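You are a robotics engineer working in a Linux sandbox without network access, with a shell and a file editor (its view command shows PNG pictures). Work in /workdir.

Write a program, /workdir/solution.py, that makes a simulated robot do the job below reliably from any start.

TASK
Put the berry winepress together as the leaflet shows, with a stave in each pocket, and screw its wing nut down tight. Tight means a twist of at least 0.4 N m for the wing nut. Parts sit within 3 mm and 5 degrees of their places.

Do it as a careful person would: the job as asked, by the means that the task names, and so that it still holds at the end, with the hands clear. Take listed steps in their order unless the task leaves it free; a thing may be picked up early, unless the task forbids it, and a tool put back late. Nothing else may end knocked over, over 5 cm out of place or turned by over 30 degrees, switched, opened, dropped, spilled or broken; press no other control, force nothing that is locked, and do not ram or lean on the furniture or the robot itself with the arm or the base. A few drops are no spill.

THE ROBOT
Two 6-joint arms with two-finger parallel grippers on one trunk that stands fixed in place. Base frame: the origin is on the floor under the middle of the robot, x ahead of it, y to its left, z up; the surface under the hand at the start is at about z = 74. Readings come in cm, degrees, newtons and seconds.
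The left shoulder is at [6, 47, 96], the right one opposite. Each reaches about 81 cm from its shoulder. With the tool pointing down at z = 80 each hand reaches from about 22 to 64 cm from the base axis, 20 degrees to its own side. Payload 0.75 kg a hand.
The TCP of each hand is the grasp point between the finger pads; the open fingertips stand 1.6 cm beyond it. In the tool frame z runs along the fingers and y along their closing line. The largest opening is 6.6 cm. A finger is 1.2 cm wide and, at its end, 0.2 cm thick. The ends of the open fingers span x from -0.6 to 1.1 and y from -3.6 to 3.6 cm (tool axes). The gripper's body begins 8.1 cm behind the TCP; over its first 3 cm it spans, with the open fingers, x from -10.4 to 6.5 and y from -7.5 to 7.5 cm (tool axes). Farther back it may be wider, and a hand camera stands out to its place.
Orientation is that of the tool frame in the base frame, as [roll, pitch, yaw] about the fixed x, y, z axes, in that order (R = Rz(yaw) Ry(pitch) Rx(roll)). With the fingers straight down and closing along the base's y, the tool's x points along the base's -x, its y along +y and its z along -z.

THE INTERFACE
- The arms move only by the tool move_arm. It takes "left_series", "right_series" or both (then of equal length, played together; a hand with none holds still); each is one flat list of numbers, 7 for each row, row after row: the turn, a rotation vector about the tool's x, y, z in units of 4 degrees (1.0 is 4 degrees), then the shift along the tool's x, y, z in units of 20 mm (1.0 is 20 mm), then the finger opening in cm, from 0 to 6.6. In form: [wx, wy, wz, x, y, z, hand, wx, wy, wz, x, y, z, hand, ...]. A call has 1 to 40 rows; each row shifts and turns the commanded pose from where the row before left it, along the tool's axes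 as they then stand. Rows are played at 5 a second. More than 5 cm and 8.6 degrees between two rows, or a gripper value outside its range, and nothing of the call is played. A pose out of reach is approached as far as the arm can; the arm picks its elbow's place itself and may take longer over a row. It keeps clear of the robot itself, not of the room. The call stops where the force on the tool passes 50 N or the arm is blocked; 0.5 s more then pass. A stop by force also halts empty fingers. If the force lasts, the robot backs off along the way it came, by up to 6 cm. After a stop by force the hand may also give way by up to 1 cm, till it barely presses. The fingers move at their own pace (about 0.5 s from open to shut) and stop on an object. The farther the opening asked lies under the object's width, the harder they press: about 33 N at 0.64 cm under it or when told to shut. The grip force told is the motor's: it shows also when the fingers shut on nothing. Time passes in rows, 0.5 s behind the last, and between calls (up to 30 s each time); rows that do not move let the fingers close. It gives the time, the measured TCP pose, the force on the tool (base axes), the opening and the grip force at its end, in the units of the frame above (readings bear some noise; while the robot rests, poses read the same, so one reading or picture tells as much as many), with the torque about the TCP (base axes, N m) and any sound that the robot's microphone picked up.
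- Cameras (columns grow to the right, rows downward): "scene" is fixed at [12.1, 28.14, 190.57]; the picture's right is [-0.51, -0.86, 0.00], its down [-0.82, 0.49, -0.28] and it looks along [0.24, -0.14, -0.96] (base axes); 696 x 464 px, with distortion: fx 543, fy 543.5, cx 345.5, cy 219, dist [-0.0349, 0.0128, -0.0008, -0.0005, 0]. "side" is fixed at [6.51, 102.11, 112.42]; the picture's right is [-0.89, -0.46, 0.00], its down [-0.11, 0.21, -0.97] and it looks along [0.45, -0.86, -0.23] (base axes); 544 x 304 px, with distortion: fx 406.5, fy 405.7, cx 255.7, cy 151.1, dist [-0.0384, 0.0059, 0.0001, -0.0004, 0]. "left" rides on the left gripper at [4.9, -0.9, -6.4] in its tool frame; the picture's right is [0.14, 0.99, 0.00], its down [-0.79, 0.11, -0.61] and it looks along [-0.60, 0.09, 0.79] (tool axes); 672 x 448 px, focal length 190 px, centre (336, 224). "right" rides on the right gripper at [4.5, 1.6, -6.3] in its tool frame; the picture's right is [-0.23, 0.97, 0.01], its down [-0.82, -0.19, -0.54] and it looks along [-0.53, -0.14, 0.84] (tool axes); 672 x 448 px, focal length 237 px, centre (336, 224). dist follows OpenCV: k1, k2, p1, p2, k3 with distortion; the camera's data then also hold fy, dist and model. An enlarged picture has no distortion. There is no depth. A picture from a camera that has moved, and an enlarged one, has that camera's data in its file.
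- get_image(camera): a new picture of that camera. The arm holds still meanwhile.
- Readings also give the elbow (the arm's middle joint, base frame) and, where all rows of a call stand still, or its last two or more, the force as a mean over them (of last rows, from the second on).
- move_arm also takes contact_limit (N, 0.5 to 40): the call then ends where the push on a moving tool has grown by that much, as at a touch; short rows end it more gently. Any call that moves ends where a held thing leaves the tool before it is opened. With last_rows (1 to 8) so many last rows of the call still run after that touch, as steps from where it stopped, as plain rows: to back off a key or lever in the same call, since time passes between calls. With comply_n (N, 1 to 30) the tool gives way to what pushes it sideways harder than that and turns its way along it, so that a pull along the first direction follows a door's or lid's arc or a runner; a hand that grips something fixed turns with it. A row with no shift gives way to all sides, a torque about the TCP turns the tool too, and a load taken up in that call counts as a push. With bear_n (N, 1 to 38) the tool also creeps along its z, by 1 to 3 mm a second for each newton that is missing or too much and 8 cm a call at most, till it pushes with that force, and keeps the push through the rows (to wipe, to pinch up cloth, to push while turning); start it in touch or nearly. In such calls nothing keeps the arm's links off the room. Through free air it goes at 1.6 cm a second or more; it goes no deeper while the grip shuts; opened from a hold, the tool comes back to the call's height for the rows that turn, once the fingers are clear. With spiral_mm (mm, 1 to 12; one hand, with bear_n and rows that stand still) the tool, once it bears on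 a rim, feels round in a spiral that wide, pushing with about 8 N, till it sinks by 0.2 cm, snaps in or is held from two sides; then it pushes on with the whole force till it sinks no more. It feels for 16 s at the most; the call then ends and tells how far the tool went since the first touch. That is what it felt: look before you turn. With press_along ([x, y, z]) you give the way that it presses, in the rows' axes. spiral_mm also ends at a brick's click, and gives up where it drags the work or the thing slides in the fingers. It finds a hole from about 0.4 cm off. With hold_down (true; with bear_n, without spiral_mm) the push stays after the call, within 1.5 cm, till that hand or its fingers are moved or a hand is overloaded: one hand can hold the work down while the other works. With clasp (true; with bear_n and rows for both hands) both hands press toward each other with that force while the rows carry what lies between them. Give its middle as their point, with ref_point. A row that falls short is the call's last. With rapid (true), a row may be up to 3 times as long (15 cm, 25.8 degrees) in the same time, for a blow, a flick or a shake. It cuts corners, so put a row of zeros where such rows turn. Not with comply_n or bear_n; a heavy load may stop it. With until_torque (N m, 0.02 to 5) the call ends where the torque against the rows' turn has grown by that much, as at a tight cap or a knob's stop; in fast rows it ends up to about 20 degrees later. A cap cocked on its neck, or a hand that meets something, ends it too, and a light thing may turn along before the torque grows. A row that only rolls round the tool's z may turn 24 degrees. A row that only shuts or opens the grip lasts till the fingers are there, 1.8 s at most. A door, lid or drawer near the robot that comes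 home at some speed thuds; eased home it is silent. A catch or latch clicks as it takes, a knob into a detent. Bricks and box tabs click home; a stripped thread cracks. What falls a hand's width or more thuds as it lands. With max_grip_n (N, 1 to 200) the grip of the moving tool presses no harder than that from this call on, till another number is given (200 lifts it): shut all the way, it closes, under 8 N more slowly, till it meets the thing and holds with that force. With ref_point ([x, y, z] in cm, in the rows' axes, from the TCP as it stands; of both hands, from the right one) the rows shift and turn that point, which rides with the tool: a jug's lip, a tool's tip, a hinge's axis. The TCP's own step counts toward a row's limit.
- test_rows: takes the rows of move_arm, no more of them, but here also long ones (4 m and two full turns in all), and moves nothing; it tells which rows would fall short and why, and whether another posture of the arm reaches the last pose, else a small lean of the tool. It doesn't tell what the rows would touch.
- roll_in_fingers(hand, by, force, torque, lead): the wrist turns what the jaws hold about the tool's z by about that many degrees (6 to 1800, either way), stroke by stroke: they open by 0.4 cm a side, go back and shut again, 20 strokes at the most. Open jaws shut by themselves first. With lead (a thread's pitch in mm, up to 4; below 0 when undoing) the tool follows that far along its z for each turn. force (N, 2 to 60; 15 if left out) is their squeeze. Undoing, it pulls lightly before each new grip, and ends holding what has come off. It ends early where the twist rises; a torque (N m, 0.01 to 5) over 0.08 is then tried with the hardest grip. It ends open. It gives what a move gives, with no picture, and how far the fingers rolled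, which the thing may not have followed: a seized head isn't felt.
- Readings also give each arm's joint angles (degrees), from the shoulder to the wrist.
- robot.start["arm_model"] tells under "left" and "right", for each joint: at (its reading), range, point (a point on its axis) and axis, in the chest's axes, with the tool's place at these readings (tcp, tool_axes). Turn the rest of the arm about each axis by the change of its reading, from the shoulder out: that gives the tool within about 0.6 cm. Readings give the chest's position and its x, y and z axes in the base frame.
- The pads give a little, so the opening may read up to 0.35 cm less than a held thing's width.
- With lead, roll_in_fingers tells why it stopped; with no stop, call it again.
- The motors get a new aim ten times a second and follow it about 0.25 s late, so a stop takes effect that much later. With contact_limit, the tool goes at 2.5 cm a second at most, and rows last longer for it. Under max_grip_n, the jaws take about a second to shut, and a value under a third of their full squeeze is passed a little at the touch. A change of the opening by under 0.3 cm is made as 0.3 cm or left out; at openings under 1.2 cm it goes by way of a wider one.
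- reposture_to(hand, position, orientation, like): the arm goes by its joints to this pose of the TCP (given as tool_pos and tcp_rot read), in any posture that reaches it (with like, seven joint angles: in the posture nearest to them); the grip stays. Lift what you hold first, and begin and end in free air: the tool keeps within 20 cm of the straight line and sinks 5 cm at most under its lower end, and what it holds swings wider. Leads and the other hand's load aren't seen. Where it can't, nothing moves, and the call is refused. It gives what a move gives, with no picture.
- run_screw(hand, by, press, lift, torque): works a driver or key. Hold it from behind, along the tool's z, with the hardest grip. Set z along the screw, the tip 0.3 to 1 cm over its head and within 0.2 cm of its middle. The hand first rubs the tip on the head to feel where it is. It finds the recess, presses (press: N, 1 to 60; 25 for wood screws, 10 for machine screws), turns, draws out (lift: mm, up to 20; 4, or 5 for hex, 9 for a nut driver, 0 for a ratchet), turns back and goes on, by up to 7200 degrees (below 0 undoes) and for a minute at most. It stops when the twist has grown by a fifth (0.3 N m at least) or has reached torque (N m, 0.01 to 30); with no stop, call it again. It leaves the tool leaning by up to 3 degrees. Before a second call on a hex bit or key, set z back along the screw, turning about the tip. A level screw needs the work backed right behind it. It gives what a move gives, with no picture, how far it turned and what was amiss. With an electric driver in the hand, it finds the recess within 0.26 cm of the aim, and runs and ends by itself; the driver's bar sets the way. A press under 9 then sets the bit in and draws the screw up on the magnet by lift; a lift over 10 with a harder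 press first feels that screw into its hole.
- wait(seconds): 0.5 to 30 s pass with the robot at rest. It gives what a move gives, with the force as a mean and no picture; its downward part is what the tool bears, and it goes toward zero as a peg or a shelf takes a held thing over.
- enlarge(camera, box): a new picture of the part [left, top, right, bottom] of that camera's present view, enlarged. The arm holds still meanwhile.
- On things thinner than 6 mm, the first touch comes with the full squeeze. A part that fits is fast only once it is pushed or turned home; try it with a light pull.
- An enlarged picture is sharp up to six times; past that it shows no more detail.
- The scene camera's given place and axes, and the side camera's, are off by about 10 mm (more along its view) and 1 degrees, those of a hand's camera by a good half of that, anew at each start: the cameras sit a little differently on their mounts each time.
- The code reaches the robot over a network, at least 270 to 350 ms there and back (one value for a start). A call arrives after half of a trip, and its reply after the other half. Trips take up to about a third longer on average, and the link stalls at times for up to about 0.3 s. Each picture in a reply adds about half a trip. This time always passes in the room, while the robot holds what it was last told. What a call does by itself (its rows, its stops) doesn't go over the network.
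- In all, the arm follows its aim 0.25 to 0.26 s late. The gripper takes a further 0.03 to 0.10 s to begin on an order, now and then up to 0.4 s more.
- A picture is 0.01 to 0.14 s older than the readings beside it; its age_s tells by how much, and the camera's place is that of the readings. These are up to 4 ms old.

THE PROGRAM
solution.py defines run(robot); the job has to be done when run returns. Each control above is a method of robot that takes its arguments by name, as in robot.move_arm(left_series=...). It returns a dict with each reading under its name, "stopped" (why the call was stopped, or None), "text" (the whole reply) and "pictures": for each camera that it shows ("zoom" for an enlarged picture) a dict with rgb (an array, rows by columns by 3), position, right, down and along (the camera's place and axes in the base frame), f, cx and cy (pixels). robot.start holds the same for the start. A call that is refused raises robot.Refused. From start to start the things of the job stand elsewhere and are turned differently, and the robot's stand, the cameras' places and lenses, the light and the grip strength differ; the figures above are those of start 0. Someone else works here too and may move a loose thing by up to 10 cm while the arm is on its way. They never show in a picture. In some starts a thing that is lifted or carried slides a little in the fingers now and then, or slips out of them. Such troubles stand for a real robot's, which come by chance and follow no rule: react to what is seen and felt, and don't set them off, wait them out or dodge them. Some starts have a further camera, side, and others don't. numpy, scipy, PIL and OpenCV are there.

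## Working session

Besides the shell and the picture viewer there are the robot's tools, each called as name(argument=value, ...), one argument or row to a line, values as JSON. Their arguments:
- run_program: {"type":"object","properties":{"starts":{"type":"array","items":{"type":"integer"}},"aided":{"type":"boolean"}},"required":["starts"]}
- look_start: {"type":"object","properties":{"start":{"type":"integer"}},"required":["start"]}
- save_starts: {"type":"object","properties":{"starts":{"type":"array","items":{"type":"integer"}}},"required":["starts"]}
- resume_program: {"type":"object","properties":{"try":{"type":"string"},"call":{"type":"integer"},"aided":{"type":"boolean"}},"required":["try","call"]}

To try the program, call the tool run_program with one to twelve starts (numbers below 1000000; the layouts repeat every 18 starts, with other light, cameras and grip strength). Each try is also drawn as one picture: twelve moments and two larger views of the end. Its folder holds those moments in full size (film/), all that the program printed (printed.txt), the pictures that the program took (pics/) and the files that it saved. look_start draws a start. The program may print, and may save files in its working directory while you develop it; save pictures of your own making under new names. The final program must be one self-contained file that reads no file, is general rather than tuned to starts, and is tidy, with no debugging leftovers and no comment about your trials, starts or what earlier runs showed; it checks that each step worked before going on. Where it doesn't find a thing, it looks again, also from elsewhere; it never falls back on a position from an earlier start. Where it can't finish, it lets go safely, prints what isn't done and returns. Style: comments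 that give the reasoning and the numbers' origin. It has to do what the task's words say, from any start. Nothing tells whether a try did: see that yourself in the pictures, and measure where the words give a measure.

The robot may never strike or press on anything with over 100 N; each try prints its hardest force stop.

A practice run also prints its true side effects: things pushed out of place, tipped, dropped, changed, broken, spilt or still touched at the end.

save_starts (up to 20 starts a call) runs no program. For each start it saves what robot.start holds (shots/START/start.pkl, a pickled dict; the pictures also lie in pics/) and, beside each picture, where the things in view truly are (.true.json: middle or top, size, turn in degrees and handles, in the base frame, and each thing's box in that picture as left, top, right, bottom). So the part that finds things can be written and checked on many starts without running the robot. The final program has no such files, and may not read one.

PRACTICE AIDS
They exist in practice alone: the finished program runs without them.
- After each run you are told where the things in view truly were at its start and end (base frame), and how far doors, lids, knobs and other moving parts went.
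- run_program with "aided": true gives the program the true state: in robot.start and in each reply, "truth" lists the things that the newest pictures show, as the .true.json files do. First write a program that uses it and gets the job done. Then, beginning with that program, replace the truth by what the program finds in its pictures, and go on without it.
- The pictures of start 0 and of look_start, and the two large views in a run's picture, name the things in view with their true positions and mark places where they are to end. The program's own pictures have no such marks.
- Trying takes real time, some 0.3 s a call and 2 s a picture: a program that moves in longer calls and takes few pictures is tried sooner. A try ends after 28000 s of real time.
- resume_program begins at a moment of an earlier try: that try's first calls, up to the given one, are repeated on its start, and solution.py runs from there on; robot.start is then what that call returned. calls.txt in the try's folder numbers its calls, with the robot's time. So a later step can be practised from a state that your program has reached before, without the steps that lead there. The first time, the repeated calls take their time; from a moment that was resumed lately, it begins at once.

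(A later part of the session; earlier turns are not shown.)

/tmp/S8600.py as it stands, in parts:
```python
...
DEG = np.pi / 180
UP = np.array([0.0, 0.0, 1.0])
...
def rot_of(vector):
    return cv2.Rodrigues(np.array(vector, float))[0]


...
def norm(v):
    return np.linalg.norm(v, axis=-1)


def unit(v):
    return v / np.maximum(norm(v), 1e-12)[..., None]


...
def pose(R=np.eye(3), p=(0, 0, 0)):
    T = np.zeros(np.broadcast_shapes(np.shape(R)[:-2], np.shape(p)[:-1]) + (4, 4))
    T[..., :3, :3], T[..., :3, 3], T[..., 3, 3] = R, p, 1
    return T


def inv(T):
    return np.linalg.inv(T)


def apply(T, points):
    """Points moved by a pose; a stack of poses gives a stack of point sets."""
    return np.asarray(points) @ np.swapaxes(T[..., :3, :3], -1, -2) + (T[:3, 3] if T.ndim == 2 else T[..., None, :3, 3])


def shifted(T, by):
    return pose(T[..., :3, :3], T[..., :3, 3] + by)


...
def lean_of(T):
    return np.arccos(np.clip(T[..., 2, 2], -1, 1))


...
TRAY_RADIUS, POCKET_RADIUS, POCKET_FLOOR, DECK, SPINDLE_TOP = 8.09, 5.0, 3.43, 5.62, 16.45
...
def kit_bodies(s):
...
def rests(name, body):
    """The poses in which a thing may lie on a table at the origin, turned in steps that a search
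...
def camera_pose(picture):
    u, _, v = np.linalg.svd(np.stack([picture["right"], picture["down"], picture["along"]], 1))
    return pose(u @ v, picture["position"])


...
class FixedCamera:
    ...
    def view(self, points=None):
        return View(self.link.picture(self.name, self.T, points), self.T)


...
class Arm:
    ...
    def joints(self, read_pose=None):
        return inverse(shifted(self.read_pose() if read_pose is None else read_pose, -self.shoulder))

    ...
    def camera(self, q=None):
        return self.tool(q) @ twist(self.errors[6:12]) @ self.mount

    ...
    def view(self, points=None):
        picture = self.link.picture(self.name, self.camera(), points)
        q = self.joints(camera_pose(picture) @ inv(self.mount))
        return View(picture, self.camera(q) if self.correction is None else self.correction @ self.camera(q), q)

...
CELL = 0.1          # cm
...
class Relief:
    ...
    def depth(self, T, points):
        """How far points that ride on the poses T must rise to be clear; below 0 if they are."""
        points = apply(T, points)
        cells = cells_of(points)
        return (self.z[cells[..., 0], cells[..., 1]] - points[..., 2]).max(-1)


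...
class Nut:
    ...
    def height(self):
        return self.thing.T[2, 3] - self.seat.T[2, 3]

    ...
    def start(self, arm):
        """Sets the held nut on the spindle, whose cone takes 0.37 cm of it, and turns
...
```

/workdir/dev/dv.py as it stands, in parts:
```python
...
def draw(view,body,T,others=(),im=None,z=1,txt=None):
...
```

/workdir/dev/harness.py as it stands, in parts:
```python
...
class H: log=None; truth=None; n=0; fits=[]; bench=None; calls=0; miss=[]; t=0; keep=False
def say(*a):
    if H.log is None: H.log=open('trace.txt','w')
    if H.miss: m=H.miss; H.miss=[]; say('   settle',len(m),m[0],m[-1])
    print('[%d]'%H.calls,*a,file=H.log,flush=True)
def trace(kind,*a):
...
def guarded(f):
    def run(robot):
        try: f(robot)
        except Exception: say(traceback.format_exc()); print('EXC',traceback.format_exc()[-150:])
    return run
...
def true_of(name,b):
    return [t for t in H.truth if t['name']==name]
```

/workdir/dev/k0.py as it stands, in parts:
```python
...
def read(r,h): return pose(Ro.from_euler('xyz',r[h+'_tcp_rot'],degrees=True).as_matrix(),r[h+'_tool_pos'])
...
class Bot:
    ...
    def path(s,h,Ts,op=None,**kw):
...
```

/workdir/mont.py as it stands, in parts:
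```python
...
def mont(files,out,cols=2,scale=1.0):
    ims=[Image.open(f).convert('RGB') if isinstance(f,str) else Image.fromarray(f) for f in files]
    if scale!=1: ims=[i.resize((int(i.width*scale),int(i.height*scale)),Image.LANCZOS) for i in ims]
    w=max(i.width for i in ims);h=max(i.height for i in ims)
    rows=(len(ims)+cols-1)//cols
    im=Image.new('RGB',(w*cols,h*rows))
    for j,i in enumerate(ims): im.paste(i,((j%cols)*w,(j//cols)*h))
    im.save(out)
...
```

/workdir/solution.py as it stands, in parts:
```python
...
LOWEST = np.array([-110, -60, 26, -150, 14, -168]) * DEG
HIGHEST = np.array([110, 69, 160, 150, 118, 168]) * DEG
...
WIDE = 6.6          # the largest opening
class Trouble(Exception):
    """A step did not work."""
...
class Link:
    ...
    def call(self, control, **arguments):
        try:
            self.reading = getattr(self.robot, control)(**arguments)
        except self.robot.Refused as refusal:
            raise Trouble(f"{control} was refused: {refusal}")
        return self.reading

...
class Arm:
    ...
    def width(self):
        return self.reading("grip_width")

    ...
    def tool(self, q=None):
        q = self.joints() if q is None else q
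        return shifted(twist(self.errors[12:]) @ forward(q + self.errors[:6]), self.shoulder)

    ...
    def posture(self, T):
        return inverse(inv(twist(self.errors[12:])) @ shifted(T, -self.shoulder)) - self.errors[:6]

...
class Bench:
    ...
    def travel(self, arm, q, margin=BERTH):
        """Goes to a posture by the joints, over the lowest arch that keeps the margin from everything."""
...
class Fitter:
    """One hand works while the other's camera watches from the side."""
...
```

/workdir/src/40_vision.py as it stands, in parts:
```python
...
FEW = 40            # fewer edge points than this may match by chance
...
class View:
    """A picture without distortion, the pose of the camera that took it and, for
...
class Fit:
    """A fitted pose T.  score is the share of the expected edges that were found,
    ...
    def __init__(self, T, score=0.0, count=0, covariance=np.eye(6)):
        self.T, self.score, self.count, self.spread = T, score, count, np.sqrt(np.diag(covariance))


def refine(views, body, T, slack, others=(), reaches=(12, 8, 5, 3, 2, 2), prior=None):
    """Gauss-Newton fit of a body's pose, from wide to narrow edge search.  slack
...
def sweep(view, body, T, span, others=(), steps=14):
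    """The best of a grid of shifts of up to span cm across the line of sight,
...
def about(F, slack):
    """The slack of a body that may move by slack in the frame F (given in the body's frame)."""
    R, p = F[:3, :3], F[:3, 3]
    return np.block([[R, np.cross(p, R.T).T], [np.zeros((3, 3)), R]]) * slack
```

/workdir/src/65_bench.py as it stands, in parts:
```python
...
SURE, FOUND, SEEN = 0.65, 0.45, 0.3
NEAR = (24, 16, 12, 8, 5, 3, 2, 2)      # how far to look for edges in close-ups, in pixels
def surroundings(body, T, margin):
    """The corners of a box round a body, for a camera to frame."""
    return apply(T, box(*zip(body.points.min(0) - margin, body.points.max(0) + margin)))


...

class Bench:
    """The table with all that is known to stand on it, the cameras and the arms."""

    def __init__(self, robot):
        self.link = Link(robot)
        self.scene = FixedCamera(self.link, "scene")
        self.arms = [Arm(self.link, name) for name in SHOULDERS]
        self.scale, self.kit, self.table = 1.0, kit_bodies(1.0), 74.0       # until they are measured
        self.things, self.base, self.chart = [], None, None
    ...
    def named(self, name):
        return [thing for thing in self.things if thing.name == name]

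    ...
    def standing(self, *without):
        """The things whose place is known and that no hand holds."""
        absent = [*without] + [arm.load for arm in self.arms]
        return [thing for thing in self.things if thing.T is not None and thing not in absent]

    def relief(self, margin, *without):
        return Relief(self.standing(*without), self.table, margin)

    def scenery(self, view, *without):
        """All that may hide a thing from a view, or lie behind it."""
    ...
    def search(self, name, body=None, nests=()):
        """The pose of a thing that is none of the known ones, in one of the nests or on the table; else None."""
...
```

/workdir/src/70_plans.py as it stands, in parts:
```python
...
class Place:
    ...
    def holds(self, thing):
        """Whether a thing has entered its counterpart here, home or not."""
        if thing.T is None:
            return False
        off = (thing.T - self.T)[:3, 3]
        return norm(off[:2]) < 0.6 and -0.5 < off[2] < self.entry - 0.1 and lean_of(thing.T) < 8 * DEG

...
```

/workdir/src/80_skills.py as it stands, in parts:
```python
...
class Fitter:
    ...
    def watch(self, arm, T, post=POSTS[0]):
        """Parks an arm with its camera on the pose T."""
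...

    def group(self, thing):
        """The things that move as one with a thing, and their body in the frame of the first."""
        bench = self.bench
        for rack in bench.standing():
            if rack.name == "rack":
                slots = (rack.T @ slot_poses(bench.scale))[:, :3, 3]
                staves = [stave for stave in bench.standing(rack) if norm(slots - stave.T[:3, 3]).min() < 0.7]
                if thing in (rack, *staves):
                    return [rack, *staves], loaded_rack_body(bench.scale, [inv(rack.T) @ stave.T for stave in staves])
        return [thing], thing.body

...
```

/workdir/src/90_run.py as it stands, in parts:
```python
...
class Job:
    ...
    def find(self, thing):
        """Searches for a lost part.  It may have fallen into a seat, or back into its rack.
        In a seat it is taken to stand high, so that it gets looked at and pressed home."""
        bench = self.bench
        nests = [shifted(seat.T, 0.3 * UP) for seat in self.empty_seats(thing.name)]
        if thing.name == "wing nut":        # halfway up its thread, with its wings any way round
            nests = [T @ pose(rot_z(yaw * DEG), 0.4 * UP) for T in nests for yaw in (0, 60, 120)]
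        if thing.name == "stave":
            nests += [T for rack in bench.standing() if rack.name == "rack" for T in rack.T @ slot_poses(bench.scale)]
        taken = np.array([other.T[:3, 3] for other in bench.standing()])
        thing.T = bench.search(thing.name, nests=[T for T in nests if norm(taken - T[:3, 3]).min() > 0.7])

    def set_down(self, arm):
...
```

resume_program(
  try="063_start138",
  call=592,
  aided=true,
)

```text
start 138: the program ran to its end; ended at 1405 s after 28 calls; force stops 0; side effects: hb press wing nut is still touched; picture: runs/065_start138/film.png
truly, at the start (base frame, cm): stave middle [34.4, 25.7, 77.8], turned 92.0 degrees; stave middle [34.6, 21.9, 77.8], turned 91.0 degrees; stave middle [34.7, 18.0, 77.8], turned -84.0 degrees; stave middle [34.9, 14.2, 77.8], turned -88.0 degrees; stave middle [35.0, 10.4, 77.8], turned 92.0 degrees; stave middle [30.3, -10.6, 77.8], turned 86.0 degrees; stave middle [30.0, -14.4, 77.8], turned 86.0 degrees; stave middle [29.7, -18.3, 77.8], turned -98.0 degrees; stave middle [29.4, -22.1, 77.8], turned 86.0 degrees; stave middle [29.1, -25.9, 77.8], turned 86.0 degrees; drain disc middle [39.1, 38.4, 74.0], turned -12.0 degrees; pressing plate middle [55.9, 18.0, 74.9], turned -141.0 degrees; spacer block middle [38.1, -48.7, 74.4], turned -147.0 degrees; thrust collar middle [37.0, -35.2, 73.7], turned -102.0 degrees; hoop middle [53.9, -17.2, 74.9], turned 132.0 degrees; wing nut middle [69.5, -26.0, 74.8], turned 112.0 degrees
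truly, at the end (base frame, cm): stave middle [53.1, 2.2, 80.2], turned -42.0 degrees; stave middle [50.3, 3.3, 80.3], turned -6.0 degrees; stave middle [45.3, -2.3, 80.3], turned 102.0 degrees; stave middle [46.7, -4.7, 80.3], turned -42.0 degrees; stave middle [47.5, 2.8, 80.3], turned 30.0 degrees; stave middle [54.6, -0.4, 80.2], turned 102.0 degrees; stave middle [45.5, 0.6, 80.3], turned -114.0 degrees; stave middle [52.2, -5.5, 80.2], turned 30.0 degrees; stave middle [49.4, -6.1, 80.3], turned 174.0 degrees; stave middle [54.2, -3.3, 80.2], turned -114.0 degrees; pressing plate middle [49.9, -1.3, 82.0], turned -178.0 degrees; spacer block middle [49.8, -1.3, 84.9], turned 87.0 degrees; thrust collar middle [49.9, -1.3, 86.8], turned 177.0 degrees; hoop middle [49.9, -1.2, 84.7], turned 83.0 degrees; wing nut middle [49.8, -1.4, 91.7], turned -126.0 degrees; stave stand middle [34.7, 18.3, 74.3], turned -87.0 degrees
Done()
```

```bash
cd /workdir && cp dev/final_062.py solution.py; grep -A70 gripped runs/065_start138/trace.txt | cut -c1-110 | head -60
```

```text
[613]   gripped 2.81 2.87 [ 0.1  -0.06  0.1 ]
[614] at [ 70.3  -25.49  74.18] [ 70.53 -25.31  75.09] 2.81
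[615] at [ 70.32 -25.48  74.69] [ 70.53 -25.31  75.59] 2.81
[615] 0 [ 71.05 -25.09  77.57] -4.3 -4.3 [ 23.  57.  58. -33.  29.  50.]
[615] 1 [ 71.52 -24.9   79.57] -6.3 -6.3 [ 23.  55.  58. -33.  29.  50.]
[615] 2 [ 71.93 -24.73  81.58] -8.2 -8.2 [ 23.  53.  58. -33.  29.  50.]
[615] 3 [ 71.02 -22.84  82.55] -9.2 -9.2 [ 25.  52.  59. -33.  31.  51.]
[615] 4 [ 70.04 -20.99  83.51] -10.2 -10.2 [ 27.  51.  59. -34.  32.  52.]
[615] 5 [ 68.99 -19.18  84.48] -11.1 -11.1 [ 29.  50.  59. -34.  34.  52.]
[615] 6 [ 67.87 -17.43  85.44] -12.1 -12.1 [ 31.  49.  59. -34.  35.  53.]
[615] 7 [ 66.68 -15.73  86.41] -13.1 -13.1 [ 33.  48.  59. -34.  37.  54.]
[615] 8 [ 65.44 -14.09  87.37] -14.0 -10.7 [ 35.  46.  60. -34.  38.  55.]
[615] 9 [ 64.13 -12.5   88.33] -11.7 -9.7 [ 37.  45.  60. -35.  40.  56.]
[615] 10 [ 62.77 -10.98  89.28] -10.7 -8.9 [ 39.  44.  60. -35.  41.  57.]
[615] 11 [61.35 -9.52 90.24] -9.9 -5.7 [ 41.  43.  60. -35.  43.  58.]
[615] 12 [59.88 -8.13 91.19] -6.6 -6.5 [ 43.  42.  61. -35.  44.  58.]
[615] 13 [58.36 -6.8  92.14] -7.8 -7.4 [ 45.  41.  61. -35.  46.  59.]
[615] 14 [56.8  -5.55 93.08] -9.0 -8.0 [ 47.  40.  61. -36.  47.  60.]
[615] 15 [55.2  -4.37 94.02] -8.7 -7.7 [ 49.  39.  61. -36.  49.  61.]
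[615] 16 [53.56 -3.26 94.95] -8.6 -5.9 [ 51.  37.  61. -36.  50.  62.]
[615] 17 [51.89 -2.23 95.87] -6.9 -6.8 [ 53.  36.  62. -36.  52.  63.]
[615] 18 [50.18 -1.27 96.79] -7.8 -7.7 [ 55.  35.  62. -36.  53.  63.]
[615] 19 [50.18 -1.27 94.97] -6.0 -5.9 [ 55.  37.  62. -36.  53.  63.]
[615] 20 [50.14 -1.31 93.14] -4.2 -4.1 [ 55.  38.  62. -36.  53.  63.]
[615] 21 [50.08 -1.39 91.32] -2.3 -2.3 [ 55.  40.  62. -36.  53.  63.]
[617] at [49.93 -1.53 91.06] [50.08 -1.39 91.32] 2.81
[619]   fit 10 look wing nut 0.54 217 [50.03 -1.55 91.06] yaw 8.8 lean 1.0 sd [0.06 0.06 0.04]
[619]   slid [-0.08 -0.02  0.07  0.43 -0.05 -0.15] 0.54 [0.06 0.06 0.04]
[619]   over place: lift 4.0 fall 0.00
[620] at [50.11 -1.46 90.18] [50.18 -1.38 90.61] 2.81
```

```bash
cd /workdir && for d in runs/0[0-4]* runs/05[0-4]*; do [ -f $d/trace.txt ] && ! grep -q with_drops $d/solution.py && awk -F'[][]' -v d=$(basename $d) '/PLAN|PRESS/{p=substr($3,7,14)} /gripped/{g=$2} /TROUBLE.*(left the tool|slipped out)/{print d, p, "+" $2-g, substr($3,10,18)}' $d/trace.txt; done | paste - - | head -30; sed -n 1,200p src/45_search.py
```

```text
034_start25 spacer block 0 +3 stopped in row 5 (	036_start31 pressing plate +2 stopped in row 1 (
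038_start34 pressing plate +1 stopped in row 7 (	038_start72 drain disc 0 1 +3 stopped in row 8 (
049_start97 thrust collar  +1 stopped in row 8 (	053_start107 wing nut 0 7.6 +3 stopped in row 4 (
# --------------------------------------------------------------------------
# Search: a picture is laid flat on the table and compared with drawings of
# the wanted part.
# --------------------------------------------------------------------------

AREA = np.array([[16.0, -72.0], [92.0, 72.0]])     # from the robot's stand to beyond the arms' reach


def widened(mask, cells):
    return cv2.dilate(mask.astype(np.uint8), np.ones((2 * cells + 1, 2 * cells + 1))) > 0


class Chart:
    """A view resampled on the table's plane, white-balanced on the table's green."""

    STEP = 0.3      # cm; about a pixel of the scene camera

    def __init__(self, view, table, known=()):
        self.eye = view.T[:3, 3]
        x, y = np.meshgrid(*(np.arange(a, b, self.STEP) for a, b in AREA.T), indexing="ij")
        self.places = np.stack([x, y, table + 0 * x], -1)
        pixels = view.project(self.places)
        rgb, shown = view.sample(view.rgb, pixels).astype(np.float32), view.shows(pixels, 0)
        greenness = (rgb[shown] @ [-0.6, 1, -0.4]) / (rgb[shown].sum(1) + 60)
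        rgb *= GREEN / np.median(rgb[shown][greenness >= np.quantile(greenness, 0.6)], axis=0)
        rgb[~shown] = GREEN
        self.rgb, self.looks = rgb, self.features(rgb)
        self.bare = shown & (self.looks[..., 0] < 0.25)
        # The table top is the hull of the green areas over 3 cm wide; its legs are less than half as bright.
        lit = cv2.morphologyEx(np.uint8(self.bare & (rgb[..., 1] > 0.55 * GREEN[1])), cv2.MORPH_OPEN, np.ones((11, 11)))
        top = cv2.fillConvexPoly(np.zeros(x.shape), cv2.convexHull(cv2.findNonZero(lit)), 1) > 0
        # All beyond it and the known things are painted over with table, so that they neither
        # look like a part nor spoil its likeness.
        covered = np.isfinite(cast(known, self.eye, self.places.reshape(-1, 3) - self.eye)[0]).reshape(x.shape)
        covered = widened(covered, 2)
        self.looks[covered | ~top] = 0
        self.top = top & (self.bare | covered)      # where there is table with nothing unknown on it

    @staticmethod
    def features(rgb):
        """Whether a colour is other than the table's (0 to 0.5), and how its hue differs.
        Shadows darken the table, so of brightness only a rise counts.  Shadows
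        and grain stay under 0.1, and the dullest parts reach 0.2."""
        looks = np.log((rgb + 10) / (np.array(GREEN) + 10)) @ OPPONENT.T
        looks[..., 0] = 0.5 * np.clip(looks[..., 0], 0, 0.3)
        looks = np.tanh(1.5 * looks)
        looks[..., 0] = np.clip(4 * (norm(looks) - 0.1), 0, 0.5)
        return cv2.GaussianBlur(looks.astype(np.float32), (0, 0), 0.8)

    def candidates(self, body, rests, count):
        """The likeliest poses of a body that lies in one of the given poses, shifted over the table."""
        n = int((body.radius + 3) / self.STEP)
        offsets = np.pad(np.mgrid[-n:n + 1, -n:n + 1].reshape(2, -1).T * self.STEP, ((0, 0), (0, 1)))
        padded = np.pad(self.looks, ((n, n), (n, n), (0, 0)), mode="edge")
        misfit = np.zeros((len(rests),) + self.looks.shape[:2])
        size = int((self.eye[2] - self.places[0, 0, 2]) / 3 / self.STEP)    # within 20 degrees, one drawing serves
        for i, j, k in product(range(0, misfit.shape[1], size), range(0, misfit.shape[2], size), range(len(rests))):
            middle = self.places[i:i + size, j:j + size].mean((0, 1))
            distance, colours = cast([(body, shifted(rests[k], middle))], self.eye, middle + offsets - self.eye)
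            drawing = self.features(colours.reshape(2 * n + 1, -1, 3))
            # The part and 1 cm of table round it are compared; farther out there may be neighbours.
            mask = widened(np.isfinite(distance).reshape(2 * n + 1, -1), 3).astype(np.uint8)
            patch = padded[i:i + size + 2 * n, j:j + size + 2 * n]
            misfit[k, i:i + size, j:j + size] = (
                cv2.matchTemplate(patch, drawing, cv2.TM_SQDIFF, mask=mask) / (drawing ** 2).sum())
        best, poses = misfit.min(0), []
        while len(poses) < count and best.min() < 0.95:      # bare table misfits by 1
            at = np.unravel_index(best.argmin(), best.shape)
            poses.append(shifted(rests[misfit[:, at[0], at[1]].argmin()], self.places[at]))
            trace("candidate", best.min())
            best[norm(self.places - self.places[at]) < np.clip(body.radius, 2.5, 10)] = 1
        return poses

    def leaflet(self):
        """The leaflet's pose: its front edge is where a long white strip lies behind bare table."""
        white = (self.rgb > 1.35 * np.array(GREEN)).all(-1)
        offsets = np.moveaxis(np.mgrid[-90:91, -90:91], 0, -1) * self.STEP
        yaws, scores = np.arange(-45, 46, 2) * DEG, []
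        for yaw in yaws:
            x, y = np.moveaxis(offsets @ rot_z(yaw)[:2, :2], -1, 0)
            card = (np.abs(x - 1.5) < 1.5) & (np.abs(y) < 21)
            ends = (np.abs(x - 1.5) < 1.5) & (np.abs(y) < 25) & ~card
            front = (np.abs(x + 1.5) < 1.5) & (np.abs(y) < 21)
            shares = [cv2.filter2D(where.astype(np.float32), -1, zone / zone.sum(), borderType=cv2.BORDER_CONSTANT)
                      for where, zone in ((white, card), (self.bare, front), (~white, ends))]
            scores.append(shares[0] * shares[1] * (0.8 + 0.2 * shares[2]))
        k, i, j = np.unravel_index(np.argmax(scores), np.shape(scores))
        trace("leaflet", np.max(scores))
        return pose(rot_z(yaws[k]), self.places[i, j]) if np.max(scores) > 0.35 else None
```

```bash
cd /workdir; grep -n -A14 "^def rests" src/*.py | cut -d- -f3- | cut -c1-130; grep -n "^DECK\|^TRAY\|^POCKET\|^SPINDLE\|^STAVE_" src/30_parts.py; sed -n 80,100p dev/harness.py; python - <<'E'
import json,glob
print(list(json.load(open(glob.glob('/workdir/shots/0/pics/*scene.true.json')[0])))[:1] if 1 else 0)
last=None
for n in range(676,800):
    try: j=json.load(open(f'/workdir/runs/063_start138/pics/{n}_zoom.json'))
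    except: continue
    if j['position']!=last: print(n,j['position'],j['f'])
    last=j['position']
E
```

```text
src/30_parts.py:121:def rests(name, body):
    """The poses in which a thing may lie on a table at the origin, turned in steps that a search
    can tell apart.  Only a close-up tells which side a small part lies on, so each side has a
    list of its own; a stave's sides differ enough to share one."""
    step, period = {"rack": (15, 360), "wing nut": (22.5, 180), "hoop": (30, 180), "stave": (15, 180)}.get(name, (1, 1))
    sides = [pose(rot_z(np.arange(0, period, step) * DEG))]
    for roll in FALLEN.get(name, ()):
        R = rot_x(-90 * DEG) @ rot_z(roll * DEG)
        T = pose(R, -(R @ body.centre) * [1, 1, 0] - (body.points @ R[2]).min() * UP)
        sides.append(pose(rot_z(np.arange(0, 360 if name == "wing nut" else 180, 15) * DEG)) @ T)
    return [np.vstack(sides)] if name == "stave" else sides
11:TRAY_RADIUS, POCKET_RADIUS, POCKET_FLOOR, DECK, SPINDLE_TOP = 8.09, 5.0, 3.43, 5.62, 16.45
12:STAVE_WIDTH, STAVE_THICKNESS, STAVE_LENGTH = 2.4, 0.9, 8.0
        lift0(self,arm)
    def send(self,rows):
        if self.load is not None and H.drop_at is not None:
            k=max(int((H.drop_at-H.t-.5)/.2),0)
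            if k<len(rows):
                H.drop_at=None; w=min(self.width()+.7,WIDE); rows=rows+[[0]*7]*2
                rows=rows[:k]+[r[:6]+[w] for r in rows[k:k+2]]+[[0]*6+[w]]*3
                self.link.call('move_arm',**{self.name+'_series':np.ravel(rows).tolist()})
                say('INJECT',self.load.name,(self.tool()@self.hold)[:3,3]); self.forget_command(); self.opening=w
                self.grasp=copy(self.grasp); self.grasp.width=99
                raise Trouble('injected')
        send0(self,rows)
    Arm.send,Fitter.lift=send,lift
def true_of(name,b):
    return [t for t in H.truth if t['name']==name]
['time_s']
680 [14.59, 5.75, 188.81] 433.6
704 [21.38, 16.04, 116.96] 208.7
705 [21.38, 16.03, 116.97] 1246.4
729 [22.82, 40.89, 116.93] 208.7
730 [22.82, 40.89, 116.92] 973.8
736 [22.81, 40.89, 116.92] 1252.0
737 [22.81, 40.9, 116.92] 1252.0
755 [21.29, -16.25, 117.05] 226.8
756 [21.29, -16.25, 117.06] 1112.6
769 [21.29, -16.24, 117.06] 1361.0
779 [22.94, -41.59, 117.03] 226.8
```

```bash
cd /workdir && python - <<'E'
p='src/65_bench.py'; s=open(p).read()
new='''def tumbled(views, thing, middle, relief, others):
    """The best fit for a part that lies anyhow on other things, within the tray's radius of a middle.
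    The first view looks down and picks from many ways to lie; the rest then tell the height."""
    body, dice, eye = thing.body, np.random.default_rng(0), views[0].T[:3, 3]
    poses = np.vstack([dice.choice(side, 400) for side in rests(thing.name, body)])
    places = middle + dice.uniform(-TRAY_RADIUS, TRAY_RADIUS, (len(poses), 3))
    poses = pose(rot_of(dice.normal(0, 15 * DEG, places.shape)), places) @ poses
    poses = shifted(poses, relief.depth(poses, body.points)[:, None] * UP)
    starts = sorted((sweep(views[0], body, T, 3, others, 10) for T in poses), key=lambda start: -start[0])
    slack = about(pose(p=body.centre), [2, 2, 2, 0.4, 0.4, 0.4])
    fits = sorted((refine(views[:1], body, T, slack, others, NEAR) for _, T in starts[:40]), key=Fit.found)
    rises = np.arange(-4, 2.1, 1.5)
    starts = [shifted(fit.T, rise * unit(eye - fit.T[:3, 3])) for fit in fits[-8:] for rise in rises]
    return max((refine(views, body, T, slack, others, NEAR[:2] + NEAR) for T in starts), key=Fit.found)


class Bench:'''
if 'def tumbled' not in s: open(p,'w').write(s.replace('class Bench:',new))
p='src/40_vision.py'; s=open(p).read()
old='''        self.T, self.score, self.count, self.spread = T, score, count, np.sqrt(np.diag(covariance))
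'''
if 'def found' not in s: open(p,'w').write(s.replace(old,old+'''
    def found(self):
        """How many more edge points were found than the fifth that a wrong fit may find."""
        return (self.score - 0.2) * self.count
'''))
p='src/80_skills.py'; s=open(p).read()
new='''    def search_press(self, thing):
        """The pose of a part that has fallen onto the press, from close-ups by three cameras; else None."""
        bench, base = self.bench, self.bench.base
        for arm in bench.arms:
            self.watch(arm, base.T @ pose(p=DECK * UP))
        views = [camera.view(surroundings(base.body, base.T, 0)) for camera in (bench.scene, *bench.arms)]
        others = bench.scenery(views[0])
        fit = tumbled(views, thing, base.T[:3, 3], bench.relief(CELL), others)
        trace("fit", "tumbled", views, thing.body, fit, others)
        return fit.T if fit.score > SEEN and fit.count > 2 * FEW else None

    def group(self, thing):'''
if 'def search_press' not in s: open(p,'w').write(s.replace('    def group(self, thing):',new))
p='src/90_run.py'; s=open(p).read()
old='''        thing.T = bench.search(thing.name, nests=[T for T in nests if norm(taken - T[:3, 3]).min() > 0.7])
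'''
if 'search_press' not in s: open(p,'w').write(s.replace(old,old+'''        if thing.T is None:
            thing.T = self.fitter.search_press(thing)
'''))
E
cat > dev/t_tumble.py <<'E'
from harness import *
job,b,pics,_=pickle.load(open('/workdir/runs/063_start138/states/618.pkl','rb')); b.kit=kit_bodies(b.scale)
def pic(n):
    j=json.load(open(f'/workdir/runs/063_start138/pics/{n}_zoom.json')); j['rgb']=cv2.imread(f'/workdir/runs/063_start138/pics/{n}_zoom.png')[...,::-1].copy(); return j
views=[View(pic(682),b.scene.T)]
for a,n in zip(b.arms,(731,781)):
    p=pic(n); q=a.joints(camera_pose(p)@inv(a.mount)); views.append(View(p,a.camera(q),q))
others=[(t.body,t.T) for t in b.standing()]; th=b.named('wing nut')[0]
t0=time.time(); fit=tumbled(views,th,b.base.T[:3,3],b.relief(CELL),others)
print(time.time()-t0,fit.score,fit.count,apply(fit.T,th.body.centre),lean_of(fit.T)/DEG)
mont([draw(v,th.body,fit.T,others) for v in views],'/tmp/m1.png',3,.7)
E
cd dev && python t_tumble.py 2>&1 | tail
```

```text
                 ~~~~~~^^^^^^^^^^^^^^^^^^^^^^^^^^^^^^^^^^^^^^^^
  File "/tmp/S8955.py", line 57, in rot_of
    return cv2.Rodrigues(np.array(vector, float))[0]
           ~~~~~~~~~~~~~^^^^^^^^^^^^^^^^^^^^^^^^^
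cv2.error: OpenCV(4.12.0) /io/opencv/modules/calib3d/src/calibration_base.cpp:131: error: (-2:Unspecified error) in function 'void cv::Rodrigues(cv::InputArray, cv::OutputArray, cv::OutputArray)'
> Input matrix must be 1x3 or 3x1 for a rotation vector, or 3x3 for a rotation matrix:
>     '((srcSz == Size(3, 1) || srcSz == Size(1, 3)) && srccn == 1) || (srcSz == Size(1, 1) && srccn == 3) || (srcSz == Size(3, 3) && srccn == 1)'
> where
>     'srcSz' is [3 x 1200]
```

View /tmp/m1.png

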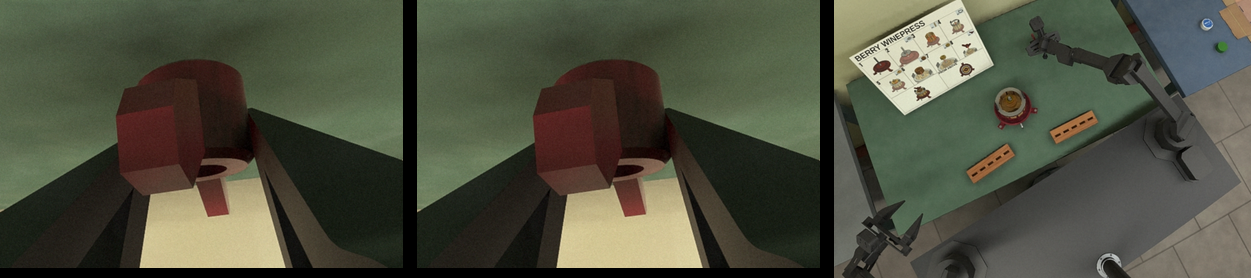

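```bash
cd /workdir && python - <<'E'
p='src/65_bench.py'; s=open(p).read()
s=s.replace("pose(rot_of(dice.normal(0, 15 * DEG, places.shape)), places) @ poses","pose(Rotation.from_rotvec(dice.normal(0, 15 * DEG, places.shape)).as_matrix(), places) @ poses")
open(p,'w').write(s)
E
cd dev && python t_tumble.py 2>&1 | tail -5
```

```text
22.625178813934326 0.5295404814004376 457 [46.29 -3.5  86.23] 34.877815753400256
```

View /tmp/m1.png

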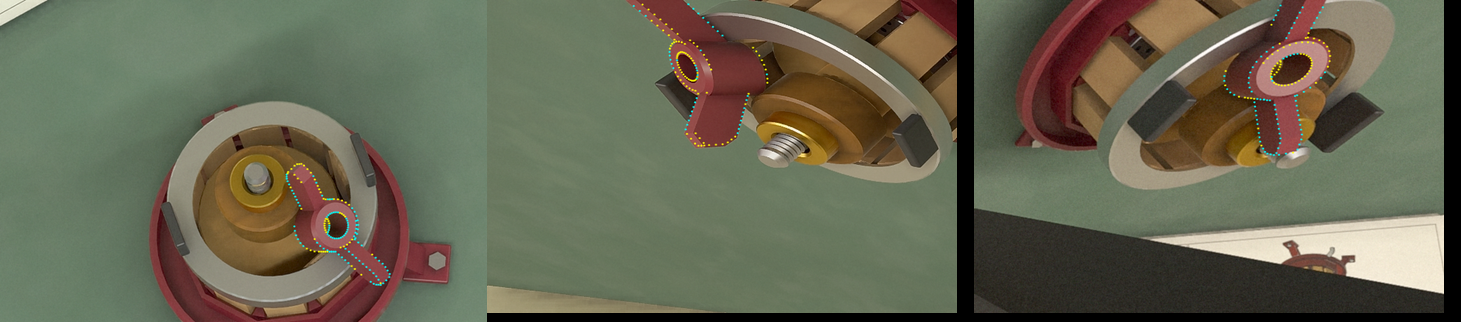

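```bash
cd /workdir && cat > dev/latetest.py <<'E'
import sys; sys.path.insert(0,'/workdir/dev')
from harness import *
import harness
rng=np.random.default_rng()
ORDER=["drain disc","hoop","pressing plate","spacer block","thrust collar","wing nut","wing nut"]
todo=ORDER[rng.integers(0,6):]
bring0,sp0=Fitter.bring,Fitter.search_press
def bring(self,arm,place):
    T,fall=bring0(self,arm,place)
    if place.entry and todo and arm.load.name==todo[0]:
        todo.pop(0); a=rng.uniform(0,6.3); off=np.r_[rng.uniform(0.5,4)*np.array([np.cos(a),np.sin(a)]),rng.uniform(0.5,3)]
        self.bench.travel(arm,np.clip(arm.posture(shifted(arm.tool(arm.goal),off)),LOWEST,HIGHEST))
        w=min(arm.width()+2,WIDE); arm.link.call('move_arm',**{arm.name+'_series':([0]*6+[w])*6}); arm.opening=w
        say('INJECT',arm.load.name,off); self.bench.scene.view()
        say('  TRUE',[(np.round(t['centre']-self.bench.base.T[:3,3],1),t['tilt']) for t in true_of(arm.load.name,None)])
        arm.grasp=copy(arm.grasp); arm.grasp.width=99
        raise Trouble('injected')
    return T,fall
def sp(self,thing):
    H.keep=True; T=sp0(self,thing); H.keep=False
    self.bench.scene.view(); say('  TRUE',[(t['centre'],t['tilt']) for t in true_of(thing.name,None)][:1],None if T is None else apply(T,thing.body.centre))
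    return T
Fitter.bring,Fitter.search_press=bring,sp
dv.print=lambda *a: None
run=guarded(dv.run)
E
cat dev/full.py; cp dev/latetest.py solution.py
```

```text
import sys; sys.path.insert(0,'/workdir/dev')
from harness import *
run=guarded(dv.run)
```

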